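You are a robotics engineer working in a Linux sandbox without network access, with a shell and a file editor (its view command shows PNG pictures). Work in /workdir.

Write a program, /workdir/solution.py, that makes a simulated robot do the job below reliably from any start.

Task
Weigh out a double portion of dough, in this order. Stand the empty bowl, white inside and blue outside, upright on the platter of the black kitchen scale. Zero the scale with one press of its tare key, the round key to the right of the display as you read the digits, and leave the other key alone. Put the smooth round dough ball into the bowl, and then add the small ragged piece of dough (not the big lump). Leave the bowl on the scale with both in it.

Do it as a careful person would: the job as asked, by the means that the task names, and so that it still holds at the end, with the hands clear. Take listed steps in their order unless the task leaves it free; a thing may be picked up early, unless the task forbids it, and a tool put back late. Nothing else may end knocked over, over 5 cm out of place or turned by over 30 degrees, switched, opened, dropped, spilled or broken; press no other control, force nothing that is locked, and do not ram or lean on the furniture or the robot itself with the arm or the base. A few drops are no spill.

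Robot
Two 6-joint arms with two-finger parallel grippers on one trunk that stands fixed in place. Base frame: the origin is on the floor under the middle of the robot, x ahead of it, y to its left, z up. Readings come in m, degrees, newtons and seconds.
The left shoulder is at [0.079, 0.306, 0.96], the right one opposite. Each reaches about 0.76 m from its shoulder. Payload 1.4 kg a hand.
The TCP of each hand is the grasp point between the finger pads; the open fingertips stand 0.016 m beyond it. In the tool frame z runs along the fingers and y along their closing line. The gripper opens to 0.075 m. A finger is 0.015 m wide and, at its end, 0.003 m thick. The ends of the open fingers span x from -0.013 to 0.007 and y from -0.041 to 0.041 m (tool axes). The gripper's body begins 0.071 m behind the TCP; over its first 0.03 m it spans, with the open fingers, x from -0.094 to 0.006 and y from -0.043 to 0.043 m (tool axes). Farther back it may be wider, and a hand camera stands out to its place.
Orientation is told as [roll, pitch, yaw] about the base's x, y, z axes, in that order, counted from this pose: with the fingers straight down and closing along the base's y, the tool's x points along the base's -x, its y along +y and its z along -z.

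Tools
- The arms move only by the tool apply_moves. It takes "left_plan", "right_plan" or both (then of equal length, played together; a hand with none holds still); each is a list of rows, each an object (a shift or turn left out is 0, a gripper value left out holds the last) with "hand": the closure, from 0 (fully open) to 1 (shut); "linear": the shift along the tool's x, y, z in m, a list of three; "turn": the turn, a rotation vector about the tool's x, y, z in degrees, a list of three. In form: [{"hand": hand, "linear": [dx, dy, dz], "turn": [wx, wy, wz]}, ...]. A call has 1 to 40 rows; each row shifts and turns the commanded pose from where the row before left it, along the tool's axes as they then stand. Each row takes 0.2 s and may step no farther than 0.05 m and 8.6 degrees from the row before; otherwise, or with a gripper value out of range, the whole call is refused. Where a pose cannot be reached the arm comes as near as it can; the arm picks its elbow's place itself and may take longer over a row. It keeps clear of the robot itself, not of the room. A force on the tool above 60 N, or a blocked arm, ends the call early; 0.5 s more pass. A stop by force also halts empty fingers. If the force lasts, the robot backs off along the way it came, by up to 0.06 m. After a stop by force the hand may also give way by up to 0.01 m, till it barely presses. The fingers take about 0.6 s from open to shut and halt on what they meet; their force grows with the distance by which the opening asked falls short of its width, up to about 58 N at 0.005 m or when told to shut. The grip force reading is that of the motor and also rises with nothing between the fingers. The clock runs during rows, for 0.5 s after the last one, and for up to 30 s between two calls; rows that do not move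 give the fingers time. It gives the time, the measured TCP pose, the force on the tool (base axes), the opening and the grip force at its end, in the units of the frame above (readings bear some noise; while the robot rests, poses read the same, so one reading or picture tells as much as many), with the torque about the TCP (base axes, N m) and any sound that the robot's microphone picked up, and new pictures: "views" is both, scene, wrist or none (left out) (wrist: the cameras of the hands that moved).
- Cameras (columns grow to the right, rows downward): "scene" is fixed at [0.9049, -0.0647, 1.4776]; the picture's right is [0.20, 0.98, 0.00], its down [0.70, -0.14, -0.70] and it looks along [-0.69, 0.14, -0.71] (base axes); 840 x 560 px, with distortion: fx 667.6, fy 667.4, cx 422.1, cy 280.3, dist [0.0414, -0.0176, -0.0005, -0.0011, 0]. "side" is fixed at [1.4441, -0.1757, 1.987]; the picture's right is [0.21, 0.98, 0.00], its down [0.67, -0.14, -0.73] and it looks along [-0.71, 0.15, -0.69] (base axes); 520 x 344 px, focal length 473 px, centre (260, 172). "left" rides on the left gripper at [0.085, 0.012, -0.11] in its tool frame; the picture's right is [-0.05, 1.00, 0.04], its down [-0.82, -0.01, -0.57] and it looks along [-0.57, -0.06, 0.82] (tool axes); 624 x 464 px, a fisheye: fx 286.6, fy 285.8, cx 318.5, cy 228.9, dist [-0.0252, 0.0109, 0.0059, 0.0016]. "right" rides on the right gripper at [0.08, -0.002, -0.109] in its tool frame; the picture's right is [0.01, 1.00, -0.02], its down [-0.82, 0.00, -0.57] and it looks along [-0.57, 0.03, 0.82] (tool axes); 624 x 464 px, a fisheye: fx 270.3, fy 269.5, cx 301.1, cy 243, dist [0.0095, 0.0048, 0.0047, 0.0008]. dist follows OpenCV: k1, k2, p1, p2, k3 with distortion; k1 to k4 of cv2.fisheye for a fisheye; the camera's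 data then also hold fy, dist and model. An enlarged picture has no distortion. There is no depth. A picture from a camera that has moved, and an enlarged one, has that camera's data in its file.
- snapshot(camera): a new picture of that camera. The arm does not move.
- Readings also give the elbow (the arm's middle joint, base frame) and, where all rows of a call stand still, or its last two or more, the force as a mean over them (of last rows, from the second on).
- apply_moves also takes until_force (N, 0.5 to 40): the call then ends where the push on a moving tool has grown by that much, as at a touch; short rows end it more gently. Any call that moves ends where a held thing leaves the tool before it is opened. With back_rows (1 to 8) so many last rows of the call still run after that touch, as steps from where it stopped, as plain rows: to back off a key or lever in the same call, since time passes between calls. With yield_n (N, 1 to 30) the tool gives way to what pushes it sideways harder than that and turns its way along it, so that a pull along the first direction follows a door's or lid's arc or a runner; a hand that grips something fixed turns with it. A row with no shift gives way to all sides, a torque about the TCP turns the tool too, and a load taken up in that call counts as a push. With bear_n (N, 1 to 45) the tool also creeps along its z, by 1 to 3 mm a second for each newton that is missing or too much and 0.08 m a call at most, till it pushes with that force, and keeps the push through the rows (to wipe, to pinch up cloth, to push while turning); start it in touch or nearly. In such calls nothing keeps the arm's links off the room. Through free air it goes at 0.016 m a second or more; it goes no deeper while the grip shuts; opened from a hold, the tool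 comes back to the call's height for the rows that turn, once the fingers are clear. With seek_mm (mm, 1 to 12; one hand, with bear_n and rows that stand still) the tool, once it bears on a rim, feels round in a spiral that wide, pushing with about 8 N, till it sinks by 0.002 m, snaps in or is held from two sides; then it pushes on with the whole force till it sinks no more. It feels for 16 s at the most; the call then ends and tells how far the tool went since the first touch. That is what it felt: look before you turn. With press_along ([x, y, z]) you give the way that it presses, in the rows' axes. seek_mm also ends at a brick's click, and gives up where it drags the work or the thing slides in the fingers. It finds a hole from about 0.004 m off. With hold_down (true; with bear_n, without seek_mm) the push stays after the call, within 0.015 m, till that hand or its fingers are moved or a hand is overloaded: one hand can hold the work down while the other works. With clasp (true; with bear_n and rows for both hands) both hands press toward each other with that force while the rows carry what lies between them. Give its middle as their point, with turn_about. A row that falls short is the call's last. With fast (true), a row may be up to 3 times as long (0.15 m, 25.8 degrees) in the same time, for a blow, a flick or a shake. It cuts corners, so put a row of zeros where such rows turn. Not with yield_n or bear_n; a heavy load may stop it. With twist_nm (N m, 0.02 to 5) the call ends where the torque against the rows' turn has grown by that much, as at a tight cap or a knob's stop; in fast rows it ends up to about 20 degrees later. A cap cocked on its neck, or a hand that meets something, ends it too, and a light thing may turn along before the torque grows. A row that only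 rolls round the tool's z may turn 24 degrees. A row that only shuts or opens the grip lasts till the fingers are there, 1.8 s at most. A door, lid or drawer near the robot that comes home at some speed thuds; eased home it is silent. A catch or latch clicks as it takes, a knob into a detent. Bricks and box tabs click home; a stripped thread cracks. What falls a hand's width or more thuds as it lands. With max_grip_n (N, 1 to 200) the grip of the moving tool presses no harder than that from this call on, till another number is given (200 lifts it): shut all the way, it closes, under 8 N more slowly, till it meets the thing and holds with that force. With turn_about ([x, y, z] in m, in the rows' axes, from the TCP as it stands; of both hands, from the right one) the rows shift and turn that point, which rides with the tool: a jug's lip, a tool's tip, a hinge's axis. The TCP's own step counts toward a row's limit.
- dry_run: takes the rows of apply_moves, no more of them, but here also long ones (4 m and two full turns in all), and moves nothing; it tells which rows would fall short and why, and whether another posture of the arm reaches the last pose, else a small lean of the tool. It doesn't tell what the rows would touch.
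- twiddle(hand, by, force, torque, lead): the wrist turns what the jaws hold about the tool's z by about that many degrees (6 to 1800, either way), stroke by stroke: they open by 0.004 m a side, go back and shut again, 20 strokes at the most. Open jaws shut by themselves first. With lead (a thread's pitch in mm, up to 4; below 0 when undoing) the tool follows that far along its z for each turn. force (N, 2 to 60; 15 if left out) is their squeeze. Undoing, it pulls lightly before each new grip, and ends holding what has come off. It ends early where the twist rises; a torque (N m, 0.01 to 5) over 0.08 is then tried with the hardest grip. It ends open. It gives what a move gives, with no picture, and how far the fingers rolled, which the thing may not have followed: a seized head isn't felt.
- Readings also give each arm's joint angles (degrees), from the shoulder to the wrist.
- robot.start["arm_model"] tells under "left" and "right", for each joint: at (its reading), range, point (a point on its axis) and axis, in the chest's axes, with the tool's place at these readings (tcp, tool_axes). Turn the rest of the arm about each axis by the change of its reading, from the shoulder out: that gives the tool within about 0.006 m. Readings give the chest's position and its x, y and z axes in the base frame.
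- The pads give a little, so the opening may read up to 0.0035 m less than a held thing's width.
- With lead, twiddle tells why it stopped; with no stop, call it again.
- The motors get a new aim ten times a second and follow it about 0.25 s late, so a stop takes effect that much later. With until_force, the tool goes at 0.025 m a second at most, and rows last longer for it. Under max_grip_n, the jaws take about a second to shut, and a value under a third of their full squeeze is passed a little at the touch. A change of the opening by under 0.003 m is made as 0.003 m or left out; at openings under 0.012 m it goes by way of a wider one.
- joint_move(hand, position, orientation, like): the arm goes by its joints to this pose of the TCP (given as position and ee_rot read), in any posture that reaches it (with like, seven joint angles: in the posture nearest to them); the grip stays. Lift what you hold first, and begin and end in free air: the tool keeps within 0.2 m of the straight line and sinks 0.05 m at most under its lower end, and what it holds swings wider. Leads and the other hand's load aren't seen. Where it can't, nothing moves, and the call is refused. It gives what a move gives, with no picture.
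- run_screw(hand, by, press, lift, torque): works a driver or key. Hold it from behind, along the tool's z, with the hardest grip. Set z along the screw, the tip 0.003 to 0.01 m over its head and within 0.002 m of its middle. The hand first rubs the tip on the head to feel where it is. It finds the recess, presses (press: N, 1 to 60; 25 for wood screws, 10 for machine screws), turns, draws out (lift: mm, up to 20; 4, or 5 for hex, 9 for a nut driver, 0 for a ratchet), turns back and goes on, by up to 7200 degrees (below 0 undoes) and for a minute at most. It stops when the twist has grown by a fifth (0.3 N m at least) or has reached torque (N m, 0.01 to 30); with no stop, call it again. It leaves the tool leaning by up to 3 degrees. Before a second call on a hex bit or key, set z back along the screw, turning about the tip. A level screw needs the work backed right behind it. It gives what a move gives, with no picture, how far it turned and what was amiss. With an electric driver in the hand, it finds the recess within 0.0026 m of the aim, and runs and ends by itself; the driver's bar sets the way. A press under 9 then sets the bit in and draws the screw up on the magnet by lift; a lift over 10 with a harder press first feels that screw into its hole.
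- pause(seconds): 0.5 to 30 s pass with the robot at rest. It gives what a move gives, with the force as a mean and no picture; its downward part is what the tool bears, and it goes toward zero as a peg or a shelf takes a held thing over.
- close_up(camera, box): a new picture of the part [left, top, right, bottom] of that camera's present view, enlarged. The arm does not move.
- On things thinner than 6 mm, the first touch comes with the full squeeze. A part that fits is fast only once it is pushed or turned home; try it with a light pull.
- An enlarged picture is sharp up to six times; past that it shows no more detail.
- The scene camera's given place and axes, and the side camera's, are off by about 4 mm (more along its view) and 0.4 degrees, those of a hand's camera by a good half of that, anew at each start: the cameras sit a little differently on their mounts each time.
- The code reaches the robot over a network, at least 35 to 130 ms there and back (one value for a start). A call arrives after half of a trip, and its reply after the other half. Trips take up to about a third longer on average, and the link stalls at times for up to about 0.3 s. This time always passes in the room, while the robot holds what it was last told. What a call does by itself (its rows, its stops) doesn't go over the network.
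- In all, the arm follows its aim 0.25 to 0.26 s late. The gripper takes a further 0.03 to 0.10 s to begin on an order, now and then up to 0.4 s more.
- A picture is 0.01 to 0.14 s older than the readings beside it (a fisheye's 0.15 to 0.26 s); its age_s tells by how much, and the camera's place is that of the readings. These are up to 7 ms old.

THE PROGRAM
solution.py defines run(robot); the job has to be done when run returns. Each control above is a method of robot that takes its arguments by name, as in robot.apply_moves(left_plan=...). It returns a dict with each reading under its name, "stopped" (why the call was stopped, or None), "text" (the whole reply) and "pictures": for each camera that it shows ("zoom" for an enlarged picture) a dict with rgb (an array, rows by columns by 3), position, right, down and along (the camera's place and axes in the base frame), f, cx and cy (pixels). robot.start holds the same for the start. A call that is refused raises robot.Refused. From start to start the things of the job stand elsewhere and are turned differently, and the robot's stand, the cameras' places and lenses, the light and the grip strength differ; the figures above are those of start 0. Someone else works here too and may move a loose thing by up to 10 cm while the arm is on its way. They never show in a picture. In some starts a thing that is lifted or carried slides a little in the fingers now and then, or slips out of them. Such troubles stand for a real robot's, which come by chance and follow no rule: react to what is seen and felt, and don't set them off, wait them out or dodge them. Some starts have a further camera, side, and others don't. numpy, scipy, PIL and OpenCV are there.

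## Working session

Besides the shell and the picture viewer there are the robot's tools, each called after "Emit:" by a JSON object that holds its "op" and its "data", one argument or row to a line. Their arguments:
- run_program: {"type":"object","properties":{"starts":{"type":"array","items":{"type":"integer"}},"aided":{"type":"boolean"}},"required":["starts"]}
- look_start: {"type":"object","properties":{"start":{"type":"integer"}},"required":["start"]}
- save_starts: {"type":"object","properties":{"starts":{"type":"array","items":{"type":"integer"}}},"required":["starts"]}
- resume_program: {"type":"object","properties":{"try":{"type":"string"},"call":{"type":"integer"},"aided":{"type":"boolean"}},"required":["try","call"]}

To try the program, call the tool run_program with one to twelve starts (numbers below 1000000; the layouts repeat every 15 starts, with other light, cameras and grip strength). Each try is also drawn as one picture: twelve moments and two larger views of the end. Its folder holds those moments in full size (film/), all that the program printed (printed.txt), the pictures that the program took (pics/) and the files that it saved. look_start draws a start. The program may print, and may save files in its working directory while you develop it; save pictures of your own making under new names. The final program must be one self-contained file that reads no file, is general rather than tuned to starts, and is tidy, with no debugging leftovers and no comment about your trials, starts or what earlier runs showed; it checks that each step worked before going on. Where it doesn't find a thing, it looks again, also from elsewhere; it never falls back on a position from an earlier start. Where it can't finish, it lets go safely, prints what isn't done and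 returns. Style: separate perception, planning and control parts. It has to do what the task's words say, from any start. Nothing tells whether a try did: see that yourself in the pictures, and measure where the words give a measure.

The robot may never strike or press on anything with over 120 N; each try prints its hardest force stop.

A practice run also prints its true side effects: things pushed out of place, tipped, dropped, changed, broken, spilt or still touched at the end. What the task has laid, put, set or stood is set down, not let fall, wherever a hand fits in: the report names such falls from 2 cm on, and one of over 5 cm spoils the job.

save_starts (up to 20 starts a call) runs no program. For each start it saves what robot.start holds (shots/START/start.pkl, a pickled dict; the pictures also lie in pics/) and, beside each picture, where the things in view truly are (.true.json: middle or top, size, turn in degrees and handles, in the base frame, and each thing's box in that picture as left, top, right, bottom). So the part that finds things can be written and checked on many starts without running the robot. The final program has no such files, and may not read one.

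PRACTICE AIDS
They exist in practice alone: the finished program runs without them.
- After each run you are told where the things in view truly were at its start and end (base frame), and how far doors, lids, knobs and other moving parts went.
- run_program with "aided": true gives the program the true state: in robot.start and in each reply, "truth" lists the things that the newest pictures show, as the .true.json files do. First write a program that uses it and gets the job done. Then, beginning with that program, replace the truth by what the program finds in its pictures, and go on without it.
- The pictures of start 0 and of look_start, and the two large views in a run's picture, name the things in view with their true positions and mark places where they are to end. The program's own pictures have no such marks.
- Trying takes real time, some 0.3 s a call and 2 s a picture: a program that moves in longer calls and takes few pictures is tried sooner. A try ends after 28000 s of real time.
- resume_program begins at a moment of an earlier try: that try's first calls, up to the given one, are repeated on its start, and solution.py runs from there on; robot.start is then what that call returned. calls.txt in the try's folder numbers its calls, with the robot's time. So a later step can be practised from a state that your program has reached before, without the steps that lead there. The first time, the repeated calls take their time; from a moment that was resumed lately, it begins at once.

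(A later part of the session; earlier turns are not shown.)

```bash
cd /workdir/dev; cat parts/40_kin.py parts/50_plan.py parts/60_arm.py
```

```text
# ---------------------------------------------------------------- the arms' model

class Kinematics:
    """One arm as its motors read it: a turning shoulder, three parallel joints, a wrist pitch and a roll."""

    SHOULDER, UPPER, FORE, LAST, BEND = 0.02, 0.264, 0.25224, 0.074, np.radians(13.76)
    WRIST_TO_TCP = np.array([0.044, 0.0, 0.1663])

    def __init__(self, side):
        self.base = np.array([0.06, 0.3 * side, 0.9601])
        self.low = np.radians([-148, -88, 25, -88, -88, -118])
        self.high = np.radians([148, 118, 175, 88, 88, 118])

    def forward(self, q):
        upper = q[..., 1]
        fore, last = upper + q[..., 2] - self.BEND, upper + q[..., 2] + q[..., 3]
        out = self.SHOULDER + self.UPPER * np.sin(upper) + self.FORE * np.sin(fore) + self.LAST * np.sin(last)
        up = self.UPPER * np.cos(upper) + self.FORE * np.cos(fore) + self.LAST * np.cos(last)
        R = rot(2, q[..., 0]) @ rot(1, last) @ rot(0, q[..., 4]) @ rot(2, q[..., 5])
        return self.base + out[..., None] * heading(q[..., 0]) + up[..., None] * UP + R @ self.WRIST_TO_TCP, R

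    def inverse(self, p, R):
        """The joint angles for a pose; one out of reach gives angles beyond the limits."""
        wrist = p - R @ self.WRIST_TO_TCP - self.base
        pan = np.arctan2(wrist[..., 1], wrist[..., 0])
        M = rot(2, -pan) @ R
        last = np.arctan2(M[..., 0, 2], M[..., 2, 2]) % (2 * np.pi)
        out = norm(wrist[..., :2]) - self.SHOULDER - self.LAST * np.sin(last)
        up = wrist[..., 2] - self.LAST * np.cos(last)
        fold = np.arccos(np.clip((out ** 2 + up ** 2 - self.UPPER ** 2 - self.FORE ** 2)
                                 / (2 * self.UPPER * self.FORE), -1, 1))
        upper = np.arctan2(out, up) - np.arctan2(self.FORE * np.sin(fold), self.UPPER + self.FORE * np.cos(fold))
        elbow = fold + self.BEND
        return np.stack([pan, upper, elbow, last - upper - elbow, -np.arcsin(np.clip(M[..., 1, 2], -1, 1)),
                         np.arctan2(M[..., 1, 0], M[..., 1, 1])], -1)

    def margin(self, q):
        return np.minimum(q - self.low, self.high - q).min(-1)


class ArmModel:
    """Where the hand truly is at given readings: offsets of the joints and of the base, fitted to its sightings."""

    SPREAD = np.array([0.01] + [0.05] * 5 + [0.005] * 3 + [0.005] * 3)
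    PLAY = np.array([0.002] * 3 + [0.007] * 3)

    def __init__(self, side):
        self.kinematics = Kinematics(side)
        self.offsets = np.zeros(12)
        self.sightings = []

    def pose(self, q, offsets=None):
        offsets = self.offsets if offsets is None else offsets
        p, R = self.kinematics.forward(q + offsets[:6])
        base, lean = self.kinematics.base, turn(offsets[9:])
        return (p - base) @ lean.T + base + offsets[6:9], lean @ R

    def joints(self, p, R):
        base, lean = self.kinematics.base, turn(self.offsets[9:])
        return self.kinematics.inverse((p - base - self.offsets[6:9]) @ lean + base, lean.T @ R) - self.offsets[:6]

    def margin(self, q):
        return np.minimum(self.kinematics.margin(q), self.kinematics.margin(q + self.offsets[:6]))

    def learn(self, q, p, R, covariance):
        """Takes in that the hand was seen at p, R. The newest sighting counts most, as the joints have play."""
        self.sightings.append((q, p, R, covariance))
        qs, ps, Rs, covariances = map(np.array, zip(*self.sightings[-12:]))
        age = np.arange(len(qs))[::-1, None, None]
        weights = np.linalg.inv(np.linalg.cholesky(covariances + (0.03 + age) * np.diag(self.PLAY ** 2)))

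        def misses(offsets):
            p, R = self.pose(qs, offsets)
            miss = np.c_[p - ps, turn_of(R @ Rs.transpose(0, 2, 1))]
            return np.r_[(weights @ miss[..., None]).ravel(), offsets / self.SPREAD]

        self.offsets = least_squares(misses, self.offsets, x_scale=self.SPREAD).x


# ---------------------------------------------------------------- planning

class Trouble(Exception):
    """A step that didn't work out."""


class NoRoom(Trouble):
    """A pose that the hand can't get to."""


class NotFound(Trouble):
    """A thing that no camera sees from anywhere."""


class Slipped(Trouble):
    """A held thing was felt to move in the fingers or to leave them."""


@dataclass
class Room:
    """What is known of the things on the table."""
    table_z: float
    scale: Scale = None
    bowl: Bowl = None
    ball: Dough = None
    piece: Dough = None

    def distances(self, points):
        """The distances from points to each thing that is known."""
        found = []
        if self.scale:
            local = (points - self.scale.point(0, DISPLAY_TO_MIDDLE)) @ rot(2, self.scale.angle)
            aside = box_distance(np.abs(local[..., :2]) - SCALE_HALF + 0.035) - 0.035
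            found.append(box_distance(np.stack([aside, local[..., 2]], -1)))
            found.append(norm(points - self.scale.point(-KEY_SIDE, 0)) - KEY_RADIUS - 0.004)
        if self.bowl:
            out, up = norm((points - self.bowl.rim)[..., :2]), points[..., 2] - self.bowl.rim[2]
            found.append(np.where(up > 0, np.hypot(out - self.bowl.radius + 0.001, up),
                                  np.abs(np.hypot(out, up - 0.01) - self.bowl.radius)) - 0.003)
        for dough in filter(None, (self.ball, self.piece)):
            local = (points - dough.middle) @ rot(2, dough.angle)
            half = np.array([dough.length / 2, dough.width / 2, norm(dough.middle - dough.foot) + 0.001])
            found.append(norm(local) * (1 - 1 / (norm(local / half) + 1e-9)))
        return found


def beam_distance(points):
    return box_distance(np.maximum(BEAM_LOW - points, points - BEAM_HIGH))


def post_distance(points, foot, radius):
    """The distance to an upright post that rises from foot."""
    return box_distance(np.stack([norm((points - foot)[..., :2]) - radius, foot[2] - points[..., 2]], -1))


def hand_shape(gap, camera):
    """The hand as spheres in the tool frame: rows of x, y, z and radius."""
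    corners = np.array([(0.006, 0.043), (0.006, -0.043), (-0.094, -0.043), (-0.094, 0.043)])
    plate = np.concatenate([line((*a, -0.078), (*b, -0.078), 0.01) for a, b in zip(corners, np.roll(corners, 1, 0))])
    housing = camera.p - 0.011 * camera.R[:, 2]
    cube = housing + np.array(list(itertools.product((-0.008, 0, 0.008), repeat=3))) @ camera.R.T
    parts = [(finger_points(gap, 0.01), 0.0), (plate, 0.005), (cube, 0.005),
             (line(housing, (-0.015, 0, housing[2]), 0.008), 0.006),
             (line((-0.044, 0, -0.1), (-0.044, 0, -0.19), 0.025), 0.031)]
    return np.concatenate([np.c_[points, np.full(len(points), radius)] for points, radius in parts])


def bowl_shape(bowl):
    """A bowl as spheres: rows of x, y, z and radius."""
    rings = [circle_points(bowl.rim - depth * bowl.axis, bowl.axis, size * bowl.radius, count)[0]
             for depth, size, count in ((0.0, 1.0, 28), (0.035, 0.82, 20), (BOWL_HEIGHT, 0.45, 10))]
    return np.pad(np.concatenate(rings), ((0, 0), (0, 1)))


def dough_shape(dough):
    """A portion of dough as spheres: rows of x, y, z and radius."""
    end = heading(dough.angle) * (dough.length - dough.width) / 1.5
    return np.c_[dough.middle + [-end, 0 * end, end], np.full(3, PIECE_HEIGHT / 2)]


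def hand_turn(yaw, tilt, roll=0.0):
    """Orientations from degrees; a positive tilt swings the fingertips toward the hand's camera."""
    return rot(2, np.radians(yaw)) @ rot(1, np.radians(tilt)) @ rot(0, np.radians(roll)) @ FINGERS_DOWN


class Planner:
    """Poses and paths, as joint angles, for one hand with a given opening and load."""

    def __init__(self, model, camera, room, other_hand, gap, load=None):
        self.model, self.camera, self.room, self.other_hand, self.gap = model, camera, room, other_hand, gap
        self.shape = hand_shape(gap, camera)
        self.body = np.flatnonzero(self.shape[:, 2] < -0.04)
        self.guarded = np.maximum(self.shape[:, 3], 0.005)  # the radii as the robot's own guard has them
        self.laden = load is not None
        if self.laden:
            self.shape = np.r_[self.shape, load]

    def clearances(self, q):
        """How much room is left, in m: to the table, the robot, each thing and the joints' limits."""
        def placed(pose, count=None):
            return pose[0][..., None, :] + self.shape[:count, :3] @ np.swapaxes(pose[1], -1, -2)

        kinematics = self.model.kinematics
        p, R = self.model.pose(q)
        side_motor = p - R @ kinematics.WRIST_TO_TCP + R @ rot(2, -q[..., 5]) @ [-0.06, 0, 0]
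        points = np.concatenate([placed((p, R)), side_motor[..., None, :]], -2)
        radii = np.r_[self.shape[:, 3], 0.042]
        on_robot = points - self.model.offsets[6:9]
        posts = np.min([post_distance(on_robot, np.array(foot), radius)
                        for foot, radius in (*ROBOT_POSTS, (self.other_hand, 0.1))], 0)
        height = points[..., 2] - self.room.table_z
        as_read = beam_distance(placed(kinematics.forward(q), len(self.guarded)) - [0.003, 0, 0.002]) - self.guarded
        found = [(d - radii).min(-1) for d in (height, beam_distance(on_robot), posts, *self.room.distances(points))]
        found += [3 * as_read.min(-1), (height - radii)[..., self.body].min(-1), 0.15 * self.model.margin(q) - 0.004]
        return np.stack(found, -1)

    def strain(self, q):
        """A cost that grows as room runs out."""
        room = self.clearances(q)
        return (np.exp(-np.maximum(room, 0) / 0.009) + (room < 0) * (1 - 400 * room)).sum(-1)

    def best(self, poses, low, high, near, what, slack=0.0):
        """The easiest posture of a family of poses, favouring those like near.

        poses maps arrays of parameters, each between low and high, to places, orientations and costs."""
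        random = np.random.default_rng(0)
        span = np.subtract(high, low)
        tried = low + span * random.random((6000, len(span)))
        for spread in (0.06, 0.06, 0.04, 0.025, 0.015, 0.008, 0.0):
            p, R, cost = poses(*tried.T)
            q = self.model.joints(p, R)
            cost = (cost + 0.02 * (q[:, 4:] ** 2).sum(-1) + 0.1 * norm(q - near)
                    + 60 * np.maximum(-self.model.margin(q), 0))
            likely = np.argsort(cost)[:1600]
            cost = cost[likely] + np.concatenate([self.strain(part) for part in np.array_split(q[likely], 8)])
            fittest = likely[np.argsort(cost)[:12]]
            varied = tried[fittest].repeat(16, 0) + spread * span * random.normal(size=(12 * 16, len(span)))
            tried = np.r_[tried[fittest], np.clip(varied, low, high)]
        if self.clearances(q[fittest[0]]).min() < -slack or cost.min() > 20:
            raise NoRoom(f"there is no room for the hand to {what}")
        return q[fittest[0]]

    def hidden(self, p, R, targets):
        """The share of these points that the camera doesn't have in plain view, for each pose."""
        way = np.reshape(targets, (-1, 3)) - p[:, None]
        uv = self.camera.project(way @ R)
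        framed = (np.abs(uv - self.camera.size / 2) < self.camera.size / 2 - 30).all(-1)
        column, row = np.moveaxis(np.where(framed[..., None], uv, 0).astype(int), -1, 0)
        eye = p + R @ self.camera.p
        sight = np.linspace(way + p[:, None], eye[:, None], 24)[2:]
        hiding = [beam_distance(sight) - 0.006] + Room(0.0, bowl=self.room.bowl).distances(sight)
        return 1 - (framed & (self.camera.free[row, column] > 0) & (np.min(hiding, (0, 1)) > 0.004)).mean(-1)

    def step_out(self, q, length, turns=True):
        """A pose about this far from q, toward open space."""
        p, R = self.model.pose(q)
        yaw, rise, spin = combinations(np.radians(range(0, 360, 30)), np.radians([0, 15, 30, 45, 60, 75, 87]),
                                       range(5 if turns else 1))
        ways = heading(yaw) * np.cos(rise)[:, None] + np.sin(rise)[:, None] * UP
        spins = 4 * length * np.array([(0, 0, 0), (1, 0, 0), (-1, 0, 0), (0, 1, 0), (0, -1, 0)])[spin]
        ends = self.model.joints(p + length * ways, turn(spins) @ R)
        cost = np.mean([self.strain(on_way) for on_way in np.linspace(q, ends, 4)[1:]], 0)
        return ends[np.argmin(cost - 0.1 * ways[:, 2] - 0.02 * ways[:, 0] + 0.03 * (spin > 0))]

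    def clear(self, start, end):
        """Whether the straight way between two postures keeps its distance, the more so away from its ends."""
        length = norm(self.model.pose(end)[0] - self.model.pose(start)[0]) + 0.1 * np.abs(end - start)[3:].max()
        along = np.linspace(0, 1, int(length / 0.012) + 3)[:, None]
        room = self.clearances(start + along * (end - start))
        wanted = np.minimum(room[0] + 0.25 * length * along, room[-1] + 0.25 * length * (1 - along))
        wanted[:, -1] = room[:, -1]
        return bool((room > np.minimum(wanted, 0.028) - 0.004).all())

    def route(self, start, end):
        """Postures that lead from start to end; both ends work toward open space till they can be joined."""
        head, tail = [start], [end]
        pairs = [(0, 0)]
        for _ in range(24):
            for i, j in pairs:
                if self.clear(head[i], tail[j]):
                    return head[1:i + 1] + tail[j::-1]
            tips = np.array([head[-1], tail[-1]])
            cramped = np.exp(-self.clearances(tips) / 0.015).sum(-1) - 4 * self.model.pose(tips)[0][:, 2]
            side = head if cramped[0] - 0.05 * len(head) > cramped[1] - 0.05 * len(tail) else tail
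            side.append(self.step_out(side[-1], 0.03, turns=len(side) > 1))
            pairs = ([(len(head) - 1, j) for j in range(len(tail))] if side is head
                     else [(i, len(tail) - 1) for i in range(len(head))])
        raise Trouble("there is no clear way for the hand")

    def lookout(self, targets, near, distance, tried=()):
        """A posture in open space from which the camera sees the targets, away from the postures tried."""
        shunned = [p + R @ self.camera.p for p, R in map(self.model.pose, tried)]

        def poses(bearing, rise, far, yaw, tilt):
            R = hand_turn(yaw, tilt)
            ways = heading(bearing) * np.cos(rise)[:, None] + np.sin(rise)[:, None] * UP
            eye = np.reshape(targets, (-1, 3)).mean(0) + distance * far[:, None] * ways
            p = eye - R @ self.camera.p
            return p, R, (0.5 * np.cos(rise) ** 2 + 0.3 * np.abs(far - 1) + 12 * self.hidden(p, R, targets)
                          + sum(2 * np.exp(-(norm(eye - other) / 0.09) ** 2) for other in shunned))

        return self.best(poses, [-np.pi, 0.4, 0.85, -180, -15], [np.pi, 1.55, 1.5, 180, 70], near, "look")

    def rim_pinch(self, bowl, near):
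        """The posture with the bowl's wall between the fingers."""
        lean = turn_between(UP, bowl.axis)

        def poses(bearing, way_round, tilt):
            R = (lean @ rot(2, bearing) @ rot(1, PINCH_LEAN) @ rot(2, np.copysign(np.pi / 2, way_round))
                 @ rot(1, tilt) @ FINGERS_DOWN)
            wall = heading(bearing) * (bowl.radius - 0.002 - PINCH_DEPTH * np.tan(PINCH_LEAN)) - PINCH_DEPTH * UP
            return bowl.rim + wall @ lean.T - R @ [-0.005, 0, 0], R, 0.5 * tilt ** 2

        toward_arm = np.arctan2(*(self.model.kinematics.base - bowl.rim)[1::-1])
        return self.best(poses, [toward_arm - 2, -1, -0.4], [toward_arm + 2, 1, 0.4], near, "take the bowl")

    def bowl_set_down(self, held, foot, near):
        """The posture in which the held bowl (given in the tool frame) stands upright with its foot there."""
        now = self.model.pose(near)[1]
        upright = turn_between(now @ held.axis, UP) @ now

        def poses(yaw):
            R = rot(2, yaw) @ upright
            return foot - R @ held.foot, R, 0.0

        return self.best(poses, [-np.pi], [np.pi], near, "set the bowl down")

    def key_press(self, above_key, near):
        """The posture with the shut fingers' lowest edge at this point."""
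        def poses(yaw, tilt, roll):
            R = hand_turn(yaw, tilt, roll)
            edge = 0.001 - 0.004 * np.clip(tilt / 15, -1, 1)
            return above_key - edge[:, None] * R[..., 0] - TIP_Z * R[..., 2], R, 1.5 * (1 + R[:, 2, 2])

        return self.best(poses, [-180, -20, -30], [180, 42, 30], near, "press the key")

    def dough_grasp(self, dough, near):
        """The posture with the dough between the fingertips, across its width if there is room."""
        def poses(yaw, tilt, roll, shallow):
            R = hand_turn(yaw, tilt, roll)
            grip = shallow[:, None] / 2 * R[..., 0] + (DOUGH_GRIP_Z + shallow[:, None]) * R[..., 2]
            extent = dough.extent(R[..., 1])
            cost = (40 * (extent - dough.width) + 30 * (extent > self.gap - 0.01) + 200 * shallow
                    + 0.3 * (1 + R[:, 2, 2]) + 3 * R[:, 2, 1] ** 2)
            return dough.foot + BALL_RADIUS * UP - grip, R, cost

        return self.best(poses, [-180, -20, -25, 0], [180, 46, 25, 0.005], near, f"take the dough {dough.kind}")

    def ball_touch(self, ball, way, near):
        """The posture with the fingertips on the ball, from which it can be rolled the given way."""
        tips = np.array([(x, side * (self.gap / 2 + 0.003), TIP_Z) for x in (-0.005, 0.007) for side in (-1, 1)])

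        def poses(yaw, tilt, roll, short):
            R = hand_turn(yaw, tilt, roll)
            corners = tips @ np.swapaxes(R, 1, 2)
            share = np.exp(-corners[..., 2:] / 0.003)
            lowest = (corners * share).sum(1) / share.sum(1)
            touch = (BALL_RADIUS - 0.002) * (np.sin(short)[:, None] * way + np.cos(np.maximum(short, 0))[:, None] * UP)
            return ball.middle + touch - lowest, R, 1.5 * short + 0.5 * R[:, 2, 1] ** 2

        return self.best(poses, [-180, -20, -70, -0.5], [180, 58, 70, 0.8], near, "roll the dough ball", 0.005)

    def dough_set_down(self, held, floor, near):
        """The posture with the held point (tool frame) just above a free part of the bowl's floor."""
        def poses(yaw, tilt, bearing, aside):
            R = hand_turn(yaw, tilt)
            return floor + 0.004 * UP + aside[:, None] * (heading(bearing) + 0.15 * UP) - R @ held, R, 5 * aside

        return self.best(poses, [-180, -25, -np.pi, 0], [180, 15, np.pi, 0.028], near, "set the dough down")


# ---------------------------------------------------------------- control

@dataclass
class Load:
    """What a hand holds."""
    shape: np.ndarray  # spheres in the tool frame
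    weight: float
    taken_at: np.ndarray  # the posture in which it was taken


class Arm:
    """Moves one soft arm and keeps track of where its hand truly is."""

    FRICTION = np.radians([0.2, 0.75, 0.35, 0.25, 0.35, 0.45])  # how far each joint trails its aim
    STIFFNESS = np.array([70, 70, 70, 15, 14, 8])  # N m for each radian
    TOLERANCE = np.radians([0.15, 0.15, 0.15, 0.25, 0.25, 0.6])

    def __init__(self, robot, name):
        self.robot, self.name = robot, name
        self.model = ArmModel(1 if name == "left" else -1)
        self.read(robot.start)
        self.home = self.q
        self.aim = None
        self.lead = np.array([-self.FRICTION, self.FRICTION])  # learnt for either way of turning
        self.mount, self.mount_score = np.zeros(3), 0.35
        self.camera = self.in_tool_frame(robot.start["pictures"][name])
        self.load = None

    def read(self, reply):
        self.reply = reply
        self.as_read = (np.array(reply[f"{self.name}_position"], float),
                        Rotation.from_euler("xyz", reply[f"{self.name}_ee_rot"], degrees=True).as_matrix()
                        @ FINGERS_DOWN)
        self.q = self.model.kinematics.inverse(*self.as_read)
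        self.gap, self.grip = reply[f"{self.name}_finger_gap"], reply[f"{self.name}_grip_force"]

    def send(self, rows, **options):
        self.read(self.robot.apply_moves(**{f"{self.name}_plan": rows}, **options))

    @property
    def pose(self):
        return self.model.pose(self.q)

    def in_tool_frame(self, picture):
        view, (p, R) = View(picture), self.as_read
        view.p, view.R = (view.p - p) @ R, R.T @ view.R
        if self.mount_score < 0.55 and self.gap > 0.035:
            mount, score = fit_mount(view, self.gap)
            if score > self.mount_score:
                self.mount, self.mount_score = mount, score
        view.p = view.p + self.mount
        return without_gripper(view, self.gap)

    def look(self, table, survey=False):
        """A new view of the hand's camera, at its true place; and whether the table's grain confirmed that place."""
        self.send([{}], views="wrist")
        self.camera = self.in_tool_frame(self.reply["pictures"][self.name])
        p, R = self.pose
        expected = copy.copy(self.camera)
        expected.p, expected.R, expected.pivot = p + R @ self.camera.p, R @ self.camera.R, p
        for span in np.radians([2.5, 8] if self.model.sightings else [8]):
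            view = copy.copy(expected)
            area, covariance = table.register(view, span, survey)
            true_R = view.R @ self.camera.R.T
            true_p = view.p - true_R @ self.camera.p
            if area > 0.22 * span and norm(true_p - p) < 0.012 + 0.15 * span:
                to_tcp = np.eye(6)
                to_tcp[:3, 3:] = np.cross(np.eye(3), true_p - view.p).T
                self.model.learn(self.q, true_p, true_R, to_tcp @ covariance @ to_tcp.T)
                return view, True
        return expected, False

    def relax(self):
        """Sets the arm's aim to where it stands."""
        self.aim = self.q
        with contextlib.suppress(self.robot.Refused):
            self.read(self.robot.joint_move(hand=self.name, position=self.reply[f"{self.name}_position"],
                                            orientation=self.reply[f"{self.name}_ee_rot"],
                                            like=self.reply[f"{self.name}_joint angles"]))

    def rows_through(self, aims):
        p, R = self.model.kinematics.forward(np.asarray(aims))
        shifts = (np.diff(p, axis=0)[:, None] @ R[:-1])[:, 0]
        turns = np.degrees(turn_of(R[:-1].transpose(0, 2, 1) @ R[1:]))
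        return [{"linear": s.tolist(), "turn": t.tolist()} for s, t in zip(shifts, turns)]

    def play(self, corners, paces):
        """Leads the aim through these postures at so many m a row, as far as the robot's own guard lets it go."""
        aims = [self.aim]
        for corner, pace in zip(corners, paces):
            count = 1
            while any(norm(row["linear"]) > pace or norm(row["turn"]) > 220 * pace
                      for row in self.rows_through(np.linspace(aims[-1], corner, count + 1))):
                count += 1
            aims += list(np.linspace(aims[-1], corner, count + 1)[1:])
        heavy = self.load and self.load.weight > 0
        most = 3 if heavy else 40  # in short calls, a load that slides is noticed at once
        for first in range(0, len(aims) - 1, most):
            rows = self.rows_through(aims[first:first + most + 1])
            short = re.search(r"short: rows? (\d+)", self.robot.dry_run(**{f"{self.name}_plan": rows})["text"])
            rows = rows[:int(short[1]) - 1] if short else rows
            self.aim, gap = aims[first + len(rows)], self.gap
            self.send(rows or [{}])
            stopped = self.reply["stopped"]
            if stopped:
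                self.relax()
                raise (Slipped if "held thing" in stopped else Trouble)(stopped)
            if heavy and abs(self.gap - gap) > 0.0015:
                raise Slipped("the load slid in the fingers")
            if short:
                break

    def sag(self, q):
        """How far the load pulls each joint from its aim."""
        if not self.load:
            return np.zeros(6)
        p, R = self.model.kinematics.forward(q + 1e-4 * np.eye(7, 6))
        heights = (p + R @ self.load.shape[:, :3].mean(0))[:, 2]
        return -self.load.weight * (heights[:6] - heights[6]) / 1e-4 / self.STIFFNESS

    def leading(self, start, end, aim):
        """The aims that just overcome friction and sag at the start and at the end of a move."""
        moving = np.abs(end - start) > self.TOLERANCE
        leads = self.lead - self.sag(end)
        lead = np.where(end > start, leads[1], leads[0])
        resting = np.clip(aim, *(end + leads))
        return [np.where(moving, start + lead, resting), np.where(moving, end + lead, resting)]

    def follow(self, path, paces):
        if self.aim is None:
            self.relax()
        corners, aims = [self.q, *path], [self.aim]
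        for start, end in zip(corners, path):
            aims += self.leading(start, end, aims[-1])
        self.play(aims[1:], [pace for pair in zip([0.012] * len(path), paces) for pace in pair])
        if norm(self.model.pose(path[-1])[0] - self.pose[0]) > 0.03:
            self.play([self.q - self.sag(self.q)], [0.012])
            raise Trouble(f"the {self.name} arm was held up on its way")
        lag = np.clip(self.aim + self.sag(self.q) - self.q, -3 * self.FRICTION, 3 * self.FRICTION)
        for k, way in enumerate((-1, 1)):
            moved = way * (corners[-1] - corners[-2]) > self.TOLERANCE
            band = np.clip(way * (lag - self.lead[1 - k]), self.FRICTION, 2.5 * self.FRICTION)
            self.lead[k, moved], self.lead[1 - k, moved] = lag[moved], (lag - way * band)[moved]

    def settle(self, q, within):
        """Works off what friction and sag leave of the way to q."""
        for _ in range(3):
            if norm(self.model.pose(q)[0] - self.pose[0]) > within:
                self.follow([q], [0.01])

    def travel(self, planner, q, within=0.005):
        path = planner.route(self.q, q)
        lengths = norm(np.diff(self.model.pose(np.array([self.q, *path]))[0], axis=0))
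        self.follow(path, np.clip(lengths / 4, 0.008, 0.02 if planner.laden else 0.03))
        self.settle(q, within)

    def shift(self, by):
        p, R = self.pose
        q = self.model.joints(p + by, R)
        self.follow([q], [0.008])
        self.settle(q, 0.006)

    def sink(self, depth, step):
        """Lowers the aim step by step; yields how far it lies below the hand once that has come to a stand."""
        start, (p, R) = self.q, self.pose
        way = self.model.joints(p - 0.01 * UP, R) - start
        aim = self.leading(start, start + way, self.aim)[0]
        for sunk in np.arange(step, depth, step):
            before = self.pose[0][2]
            self.play([aim + way * sunk / 0.01], [0.005])
            now = self.pose[0][2]
            yield now - (p[2] - sunk) if before - now < 0.4 * step else 0.0

    def set_gap(self, gap, force=200):
        self.send([{"hand": float(np.clip(1 - gap / FULL_GAP, 0, 1))}], max_grip_n=force)
        if force < 200:
            self.send([{}, {}])

    def squeeze(self, gap):
        """Closes on something soft in small steps, to this opening or on till it is felt; gives whether it was."""
        self.set_gap(gap + 0.012)
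        while self.gap > 0.012 and (self.gap > gap + 0.0015 or self.grip < DOUGH_GRIP_N):
            self.set_gap(self.gap - 0.0031)
        felt = self.grip >= DOUGH_GRIP_N
        self.set_gap(self.gap)  # dough doesn't spring back, so the fingers must not give up any overshoot
        return felt
```

```bash
cd /workdir/dev; cat parts/70_job.py
```

```text
def place_of(thing):
    return thing.rim if isinstance(thing, Bowl) else thing.display if isinstance(thing, Scale) else thing.middle


def surroundings(middle, radius):
    return circle_points(middle, UP, radius, 4)[0]


class Job:
    """The steps of the task."""

    def __init__(self, robot):
        self.robot = robot
        self.arms = self.left, self.right = Arm(robot, "left"), Arm(robot, "right")
        self.table = Table(View(robot.start["pictures"]["scene"]))
        self.room = Room(TABLE_GUESS)
        self.handled = set()  # the things that the fingers have been at
        self.clicked = self.troubled = False
        self.reading, self.contents = None, []  # the display and the bowl's inside after the last finished step

    def planner(self, arm):
        other = self.right if arm is self.left else self.left
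        p, R = other.pose
        return Planner(arm.model, arm.camera, self.room, p + R @ [-0.02, 0, TIP_Z], arm.gap,
                       arm.load and arm.load.shape)

    def go(self, arm, q, within=0.005):
        arm.travel(self.planner(arm), q, within)

    def carry(self, arm, q, within=0.005):
        """Goes on in spite of reported slips: the cameras tell later what has become of the load."""
        for _ in range(4):
            with contextlib.suppress(Slipped):
                return self.go(arm, q, within)
        raise Trouble("the load keeps slipping")

    def go_home(self, arm):
        if np.abs(arm.q - arm.home).max() > 0.1:
            self.go(arm, arm.home, 0.02)

    # Finding things

    def scene_view(self):
        return self.table.adopt(self.robot.snapshot(camera="scene")["pictures"]["scene"])

    def views_of(self, arm, targets, distance, count):
        """Yields views of the targets, each from another place."""
        tried = []
        for _ in range(count):
            tried.append(self.planner(arm).lookout(targets, arm.q, distance, tried))
            self.go(arm, tried[-1], 0.01)
            yield arm.look(self.table)[0]

    def find(self, kind, view, near=None, reach=0.14):
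        room = self.room
        if near is None:
            near, reach = np.r_[WORK_MIDDLE, room.table_z], 0.62
        if kind == "bowl":
            on_scale = room.scale and find_bowl(view, room.scale.platter[2], room.scale.platter, 0.07)
            return on_scale or find_bowl(view, room.table_z, near, reach)
        if room.bowl:
            view = view.without(bowl_shape(room.bowl)[:, :3])
        if kind == "scale":
            return (room.scale and confirm_scale(view, room.scale)) or find_scale(view, room.table_z, near, reach)
        if room.scale:
            view = view.without(room.scale.shape)
        known, other = (room.ball, room.piece) if kind == "ball" else (room.piece, room.ball)
        for dough in find_portions(view, room.table_z, near, reach):
            at_known, at_other = (portion and norm(dough.middle - portion.middle) < 0.018 for portion in (known, other))
            if kind == "ball":
                fits = dough.score > 1 or (dough.length < 0.04 and (at_known or kind in self.handled))
            else:
                fits = dough.kind == kind or (kind in self.handled and not at_known)
            if fits and not at_other:
                return dough
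        return None

    def search(self, kind):
        """Looks for a thing with the scene camera, then with the hands' cameras from several places."""
        known = getattr(self.room, kind)
        spots = [(place_of(known)[:2], 0.22, 3)] if known else []
        views = (self.views_of(self.left if y > -0.1 else self.right,
                               surroundings([x, y, self.room.table_z + 0.015], 0.03), distance, count)
                 for (x, y), distance, count in spots + [(spot, 0.28, 1) for spot in SEARCH_SPOTS])
        for view in itertools.chain([self.scene_view()], itertools.chain.from_iterable(views)):
            found = self.find(kind, view)
            if found:
                return setattr(self.room, kind, found)
        raise NotFound(f"the {kind} wasn't found")

    def sight(self, kind, view):
        """Takes in where a known thing is now; gives how far it has moved, or None if it isn't seen."""
        before = place_of(getattr(self.room, kind))
        found = self.find(kind, view, before)
        if not found:
            return None
        setattr(self.room, kind, found)
        return norm(place_of(found) - before)

    def look_over(self, arm, kind):
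        """Sights a thing from above with the hand's camera."""
        radius = 0.03 if kind in DOUGH_GAPS else 0.06
        for view in self.views_of(arm, surroundings(place_of(getattr(self.room, kind)), radius), 0.2, 3):
            if self.sight(kind, view) is not None:
                return
        raise Trouble(f"the hand's camera doesn't see the {kind}")

    def close_in(self, arm, kind, plan, standoff):
        """Brings the hand near the planned posture, following the thing if it has moved; gives the posture."""
        q = plan(self.planner(arm))
        for _ in range(5):
            self.go(arm, self.planner(arm).step_out(q, standoff, turns=False), 0.003)
            moved = self.sight(kind, arm.look(self.table)[0])
            if moved is None and kind in DOUGH_GAPS:  # so near, the beam or the hand's shadow may hide dough
                elsewhere = self.find(kind, self.scene_view(), getattr(self.room, kind).middle)
                moved = norm(elsewhere.middle - getattr(self.room, kind).middle) if elsewhere else 0.0
                moved *= moved > 0.02
            if moved is None:
                raise Trouble(f"the {kind} isn't under the hand")
            if moved > 0.02:
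                self.look_over(arm, kind)
            q = plan(self.planner(arm))
            if moved < 0.01 and np.abs(q - arm.q).max() < 0.45:
                return q
        raise Trouble(f"the hand didn't get near the {kind}")

    def survey(self):
        """Measures the table's height and finds the things."""
        arm = self.left
        for x, y in SEARCH_SPOTS:
            if arm.look(self.table, survey=True)[1]:
                break
            self.table.correct(-self.table.drift)
            self.go(arm, self.planner(arm).lookout([x + 0.1, y, TABLE_GUESS], arm.home, 0.35))
        else:
            raise Trouble("the table's height wasn't found")
        self.room.table_z = self.table.z
        for kind in ("scale", "bowl", "ball", "piece"):
            setattr(self.room, kind, self.find(kind, self.table.scene))

    def readings(self):
        """Sights the scale and its bowl from several places; yields the display's reading and the bowl's contents."""
        room = self.room
        targets = np.r_[[room.scale.point(side, 0) for side in (-0.055, -0.02, 0.02, 0.055)],
                        surroundings(room.bowl.foot + 0.025 * UP, 0.03), surroundings(room.bowl.rim, 0.055)]
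        for view in self.views_of(self.left, targets, 0.24, 3):
            self.sight("bowl", view)
            if None not in (self.sight("scale", view), self.sight("bowl", view)):
                self.check_bowl()
                reading = read_display(view, room.scale)
                if reading is not None:
                    yield reading, bowl_contents(view, room.bowl)

    # Letting go

    def release(self, arm):
        """Opens the fingers and draws them back."""
        arm.load = None
        arm.play([arm.q], [0.004])
        arm.set_gap(max(arm.gap + 0.014, 0.03))
        arm.shift(0.06 * unit(UP - arm.pose[1][:, 2]))

    def touch_down(self, arm, depth):
        """Lowers the hand till it or its load rests on something; gives whether it does."""
        for _ in range(4):
            with contextlib.suppress(Slipped):
                return arm.gap < 0.002 or any(pressed > 0.004 for pressed in arm.sink(depth, 0.003))
        return False

    def put_back(self, arm):
        """Sets the hand's load down where it was taken or, if it doesn't get there, where it is."""
        p, R = arm.model.pose(arm.load.taken_at)
        with contextlib.suppress(Trouble):
            self.carry(arm, arm.model.joints(p + 0.004 * arm.load.weight * UP, R))
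        with contextlib.suppress(Trouble):
            self.touch_down(arm, 0.2)
        arm.load = None
        arm.play([arm.q], [0.004])
        arm.set_gap(0.035)

    def withdraw(self):
        """Brings both hands home, empty."""
        for arm in self.arms:
            with contextlib.suppress(Trouble):
                if arm.load:
                    self.put_back(arm)
                self.go_home(arm)

    # The bowl

    def bowl_is_placed(self):
        bowl, slack = self.room.bowl, 0.018 if self.reading is None else 0.028
        return norm(bowl.foot - self.room.scale.platter) < slack and bowl.axis[2] > 0.99

    def check_bowl(self):
        if not self.bowl_is_placed():
            raise Trouble("the bowl doesn't stand in the middle of the platter")

    def bowl_arm(self):
        """The arm that is nearer to the bowl and the platter, unless only the other one can take the bowl."""
        room = self.room
        for arm in sorted(self.arms, key=lambda arm: max(norm((place - arm.model.kinematics.base)[:2])
                                                         for place in (room.bowl.rim, room.scale.platter))):
            arm.set_gap(PINCH_GAP)
            with contextlib.suppress(NoRoom):
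                self.planner(arm).rim_pinch(room.bowl, arm.q)
                return arm
        raise NoRoom("neither hand gets to the bowl")

    def take_bowl(self, arm):
        """Pinches the bowl's wall; gives the bowl in the tool frame."""
        room = self.room
        self.look_over(arm, "bowl")
        self.go(arm, self.close_in(arm, "bowl", lambda planner: planner.rim_pinch(room.bowl, arm.q), 0.06), 0.003)
        arm.set_gap(0.0, BOWL_GRIP_N)
        if arm.gap < 0.002:
            raise Trouble("the fingers missed the bowl's rim")
        p, R = arm.pose
        held = Bowl((room.bowl.rim - p) @ R, room.bowl.axis @ R, room.bowl.radius)
        arm.load, room.bowl = Load(bowl_shape(held), 3.0, arm.q), None
        return held

    def watch_bowl(self, arm, held):
        """Sees how the bowl hangs in the fingers; gives it in the tool frame, and the view past it."""
        view = arm.look(self.table)[0]
        if arm.gap < 0.002:
            raise Trouble("the bowl slipped out of the fingers")
        p, R = arm.pose
        bowl = fit_held_rim(view, Bowl(p + R @ held.rim, R @ held.axis, held.radius), p)
        if bowl.score > 0.75:
            held = Bowl((bowl.rim - p) @ R, bowl.axis @ R, held.radius)
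            arm.load.shape = bowl_shape(held)
        return held, view.without(p + arm.load.shape[:, :3] @ R.T)

    def carry_bowl(self, arm, held):
        """Brings the held bowl to just above the platter, allowing for slides and for a scale that has moved."""
        room = self.room
        with contextlib.suppress(Slipped):
            arm.shift(0.025 * UP)
        held, above = self.watch_bowl(arm, held)[0], False
        for _ in range(8):
            with contextlib.suppress(Slipped):
                foot = room.scale.platter + (0.008 if above else 0.032) * UP
                self.go(arm, self.planner(arm).bowl_set_down(held, foot, arm.q), 0.005 if above else 0.008)
                if above:
                    return held
            held, view = self.watch_bowl(arm, held)
            p, R = arm.pose
            if norm((p + R @ held.foot - room.scale.platter)[:2]) < 0.025:
                if self.sight("scale", view) is None and self.sight("scale", self.scene_view().without(
                        p + arm.load.shape[:, :3] @ R.T)) is None:
                    break
            above = norm((p + R @ held.foot - room.scale.platter)[:2]) < 0.025
        raise Trouble("the scale isn't under the bowl")

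    def move_bowl(self, arm):
        held = self.take_bowl(arm)
        try:
            held = self.carry_bowl(arm, held)
            if not self.touch_down(arm, 0.045):
                raise Trouble("the bowl didn't meet the platter")
        except Trouble:
            if arm.gap > 0.002:
                self.put_back(arm)
            raise
        finally:
            p, R = arm.pose
            self.room.bowl = Bowl(p + R @ held.rim, UP, held.radius)
            self.release(arm)
        self.sight("bowl", arm.look(self.table)[0])
        self.go_home(self.right)

    def set_bowl_right(self):
        """Finds bowl and scale afresh and, unless the bowl stands on the platter, puts it there."""
        self.search("bowl")
        self.search("scale")
        if not self.bowl_is_placed():
            self.move_bowl(self.bowl_arm())

    def place_bowl(self):
        self.set_bowl_right()
        for self.reading, self.contents in self.readings():
            return
        raise Trouble("the bowl isn't seen on the scale")

    # The tare key

    def press_key(self):
        arm, room = self.left, self.room

        def plan(planner):
            self.check_bowl()
            return planner.key_press(room.scale.tare_key + 0.006 * UP, arm.q)

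        arm.set_gap(0.0)
        self.go(arm, self.close_in(arm, "scale", plan, 0.02), 0.002)
        self.handled.add("key")
        for pressed in arm.sink(0.035, 0.002):
            if self.clicked or pressed > 0.02:
                break
            self.clicked = "click" in arm.reply["text"]
        arm.shift(0.015 * UP)

    def shows_zero(self):
        for reading, self.contents in self.readings():
            if shows_one_digit(reading):
                self.reading = reading
                return True
        return False

    def tare(self):
        """Presses the key; again only if it has neither clicked nor zeroed the display."""
        if not (self.clicked or ("key" in self.handled and self.shows_zero())):
            self.press_key()
        if not self.shows_zero():
            raise Trouble("the display doesn't show zero")

    # The dough

    def roll_ball(self, lower):
        """Lays the fingertips on a ball that lies too tight to be grasped, and rolls it toward open space."""
        arm, room = self.left, self.room
        ball, room.ball = room.ball, None
        try:
            arm.set_gap(0.008)
            planner = self.planner(arm)
            way = heading(0.0)
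            p, R = arm.model.pose(planner.ball_touch(ball, way, arm.q))
            self.go(arm, arm.model.joints(p + 0.025 * way + 0.012 * UP, R), 0.003)
            arm.look(self.table)
            p, R = arm.model.pose(planner.ball_touch(ball, way, arm.q))
            self.go(arm, arm.model.joints(p + 0.02 * way + 0.008 * UP, R), 0.003)
            self.handled.add("ball")
            dip = turn(0.06 * np.cross(way, UP))
            for back, up, lean in ((0, 0.006, R), (0, -lower, R), (0.012, -lower - 0.002, dip @ R),
                                   (0.035, -lower - 0.004, dip @ R), (0.035, 0.012, R)):
                q = arm.model.joints(p + back * way + up * UP, lean)
                arm.follow([q], [0.004])
                arm.settle(q, 0.002)
        finally:
            room.ball = ball

    def free_ball(self):
        arm = self.left
        lower = 0.0
        for _ in range(8):
            with contextlib.suppress(NoRoom):
                return self.planner(arm).dough_grasp(self.room.ball, arm.q)
            before = self.room.ball.middle
            self.roll_ball(lower)
            arm.set_gap(DOUGH_GAPS["ball"][0])
            self.look_over(arm, "ball")
            lower += 0.0015 * (norm(self.room.ball.middle - before) < 0.004)

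    def take_dough(self, kind):
        """Picks a portion up; gives the point on which it lay, in the tool frame."""
        arm, room = self.left, self.room
        wide, narrow = DOUGH_GAPS[kind]
        arm.set_gap(wide)
        self.look_over(arm, kind)
        if kind == "ball":
            self.free_ball()
        lookout = arm.q
        self.go(arm, self.close_in(arm, kind, lambda planner: planner.dough_grasp(getattr(room, kind), arm.q), 0.03),
                0.002)
        self.handled.add(kind)
        if not arm.squeeze(narrow):
            arm.set_gap(wide)
            raise Trouble(f"the fingers missed the dough {kind}")
        dough, (p, R) = getattr(room, kind), arm.pose
        shape = dough_shape(dough)
        shape[:, :3] = (shape[:, :3] - p) @ R * [1, 0, 1]
        arm.load = Load(shape, 0.0, arm.q)
        setattr(room, kind, None)
        self.carry(arm, lookout, 0.01)
        view = arm.look(self.table)[0]
        view = view.without(circle_points(arm.pose[0] + arm.pose[1] @ shape[1, :3], view.R[:, 2], 0.032, 12)[0])
        setattr(room, kind, self.find(kind, view, dough.middle))
        if getattr(room, kind):
            arm.load = None
            raise Trouble(f"the dough {kind} stayed on the table")
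        return (dough.foot - p) @ R * [1, 0, 1]

    def put_dough(self, kind, held):
        arm, room = self.left, self.room

        def set_down():
            self.check_bowl()
            return self.planner(arm).dough_set_down(held, room.bowl.foot + BOWL_FLOOR * UP, arm.q)

        p, R = arm.model.pose(set_down())
        self.carry(arm, arm.model.joints(p + 0.07 * UP, R), 0.005)
        if self.sight("bowl", arm.look(self.table)[0]) is None and self.sight("bowl", self.scene_view()) is None:
            raise Trouble("the bowl isn't under the hand")
        self.carry(arm, set_down(), 0.003)
        p, R = arm.pose
        self.release(arm)
        if kind == "ball":
            room.ball = Dough(kind, p + R @ held + 0.01 * UP, 0.0, 0.03, 0.03)

    def was_added(self, kind):
        """Whether the display has changed, and the portion is seen in the bowl or nowhere else."""
        changed = []
        for reading, contents in self.readings():
            if reading_change(self.reading, reading) > 0.45:
                changed.append((reading, contents))
                if len(contents) > len(self.contents) + 120:
                    break
        else:
            if len(changed) < 2:
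                return False
            self.withdraw()
            if self.find(kind, self.scene_view()):
                return False
        self.reading, self.contents = changed[-1]
        if kind == "ball" and len(self.contents) > 120:
            self.room.ball = Dough(kind, np.median(self.contents, 0), 0.0, 0.03, 0.03)
        return True

    def add_dough(self, kind):
        if kind in self.handled and self.was_added(kind):
            return
        if self.troubled or not getattr(self.room, kind):
            self.search(kind)
        self.put_dough(kind, self.take_dough(kind))
        if not self.was_added(kind):
            raise Trouble(f"the dough {kind} isn't in the bowl")

    def persist(self, step):
        """Does a step; after trouble the hands withdraw and it begins anew with a fresh look."""
        self.troubled = False
        for tries_left in reversed(range(6)):
            try:
                if self.troubled and self.reading is not None:
                    self.set_bowl_right()
                return step()
            except (Trouble, self.robot.Refused) as trouble:
                print(f"Trouble: {trouble}.")
                self.withdraw()
                self.troubled = True
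                if not tries_left or isinstance(trouble, NotFound):
                    raise


def run(robot):
    job = Job(robot)
    steps = [("finding the things", job.survey),
             ("standing the bowl on the scale", job.place_bowl),
             ("zeroing the scale", job.tare),
             ("putting the dough ball into the bowl", lambda: job.add_dough("ball")),
             ("adding the ragged piece of dough", lambda: job.add_dough("piece"))]
    for done, (_, step) in enumerate(steps):
        try:
            job.persist(step)
        except (Trouble, robot.Refused):
            print("Not done: " + "; ".join(name for name, _ in steps[done:]) + ".")
            return
    job.withdraw()
    print("Done: the bowl stands on the zeroed scale with both portions of dough in it.")
```

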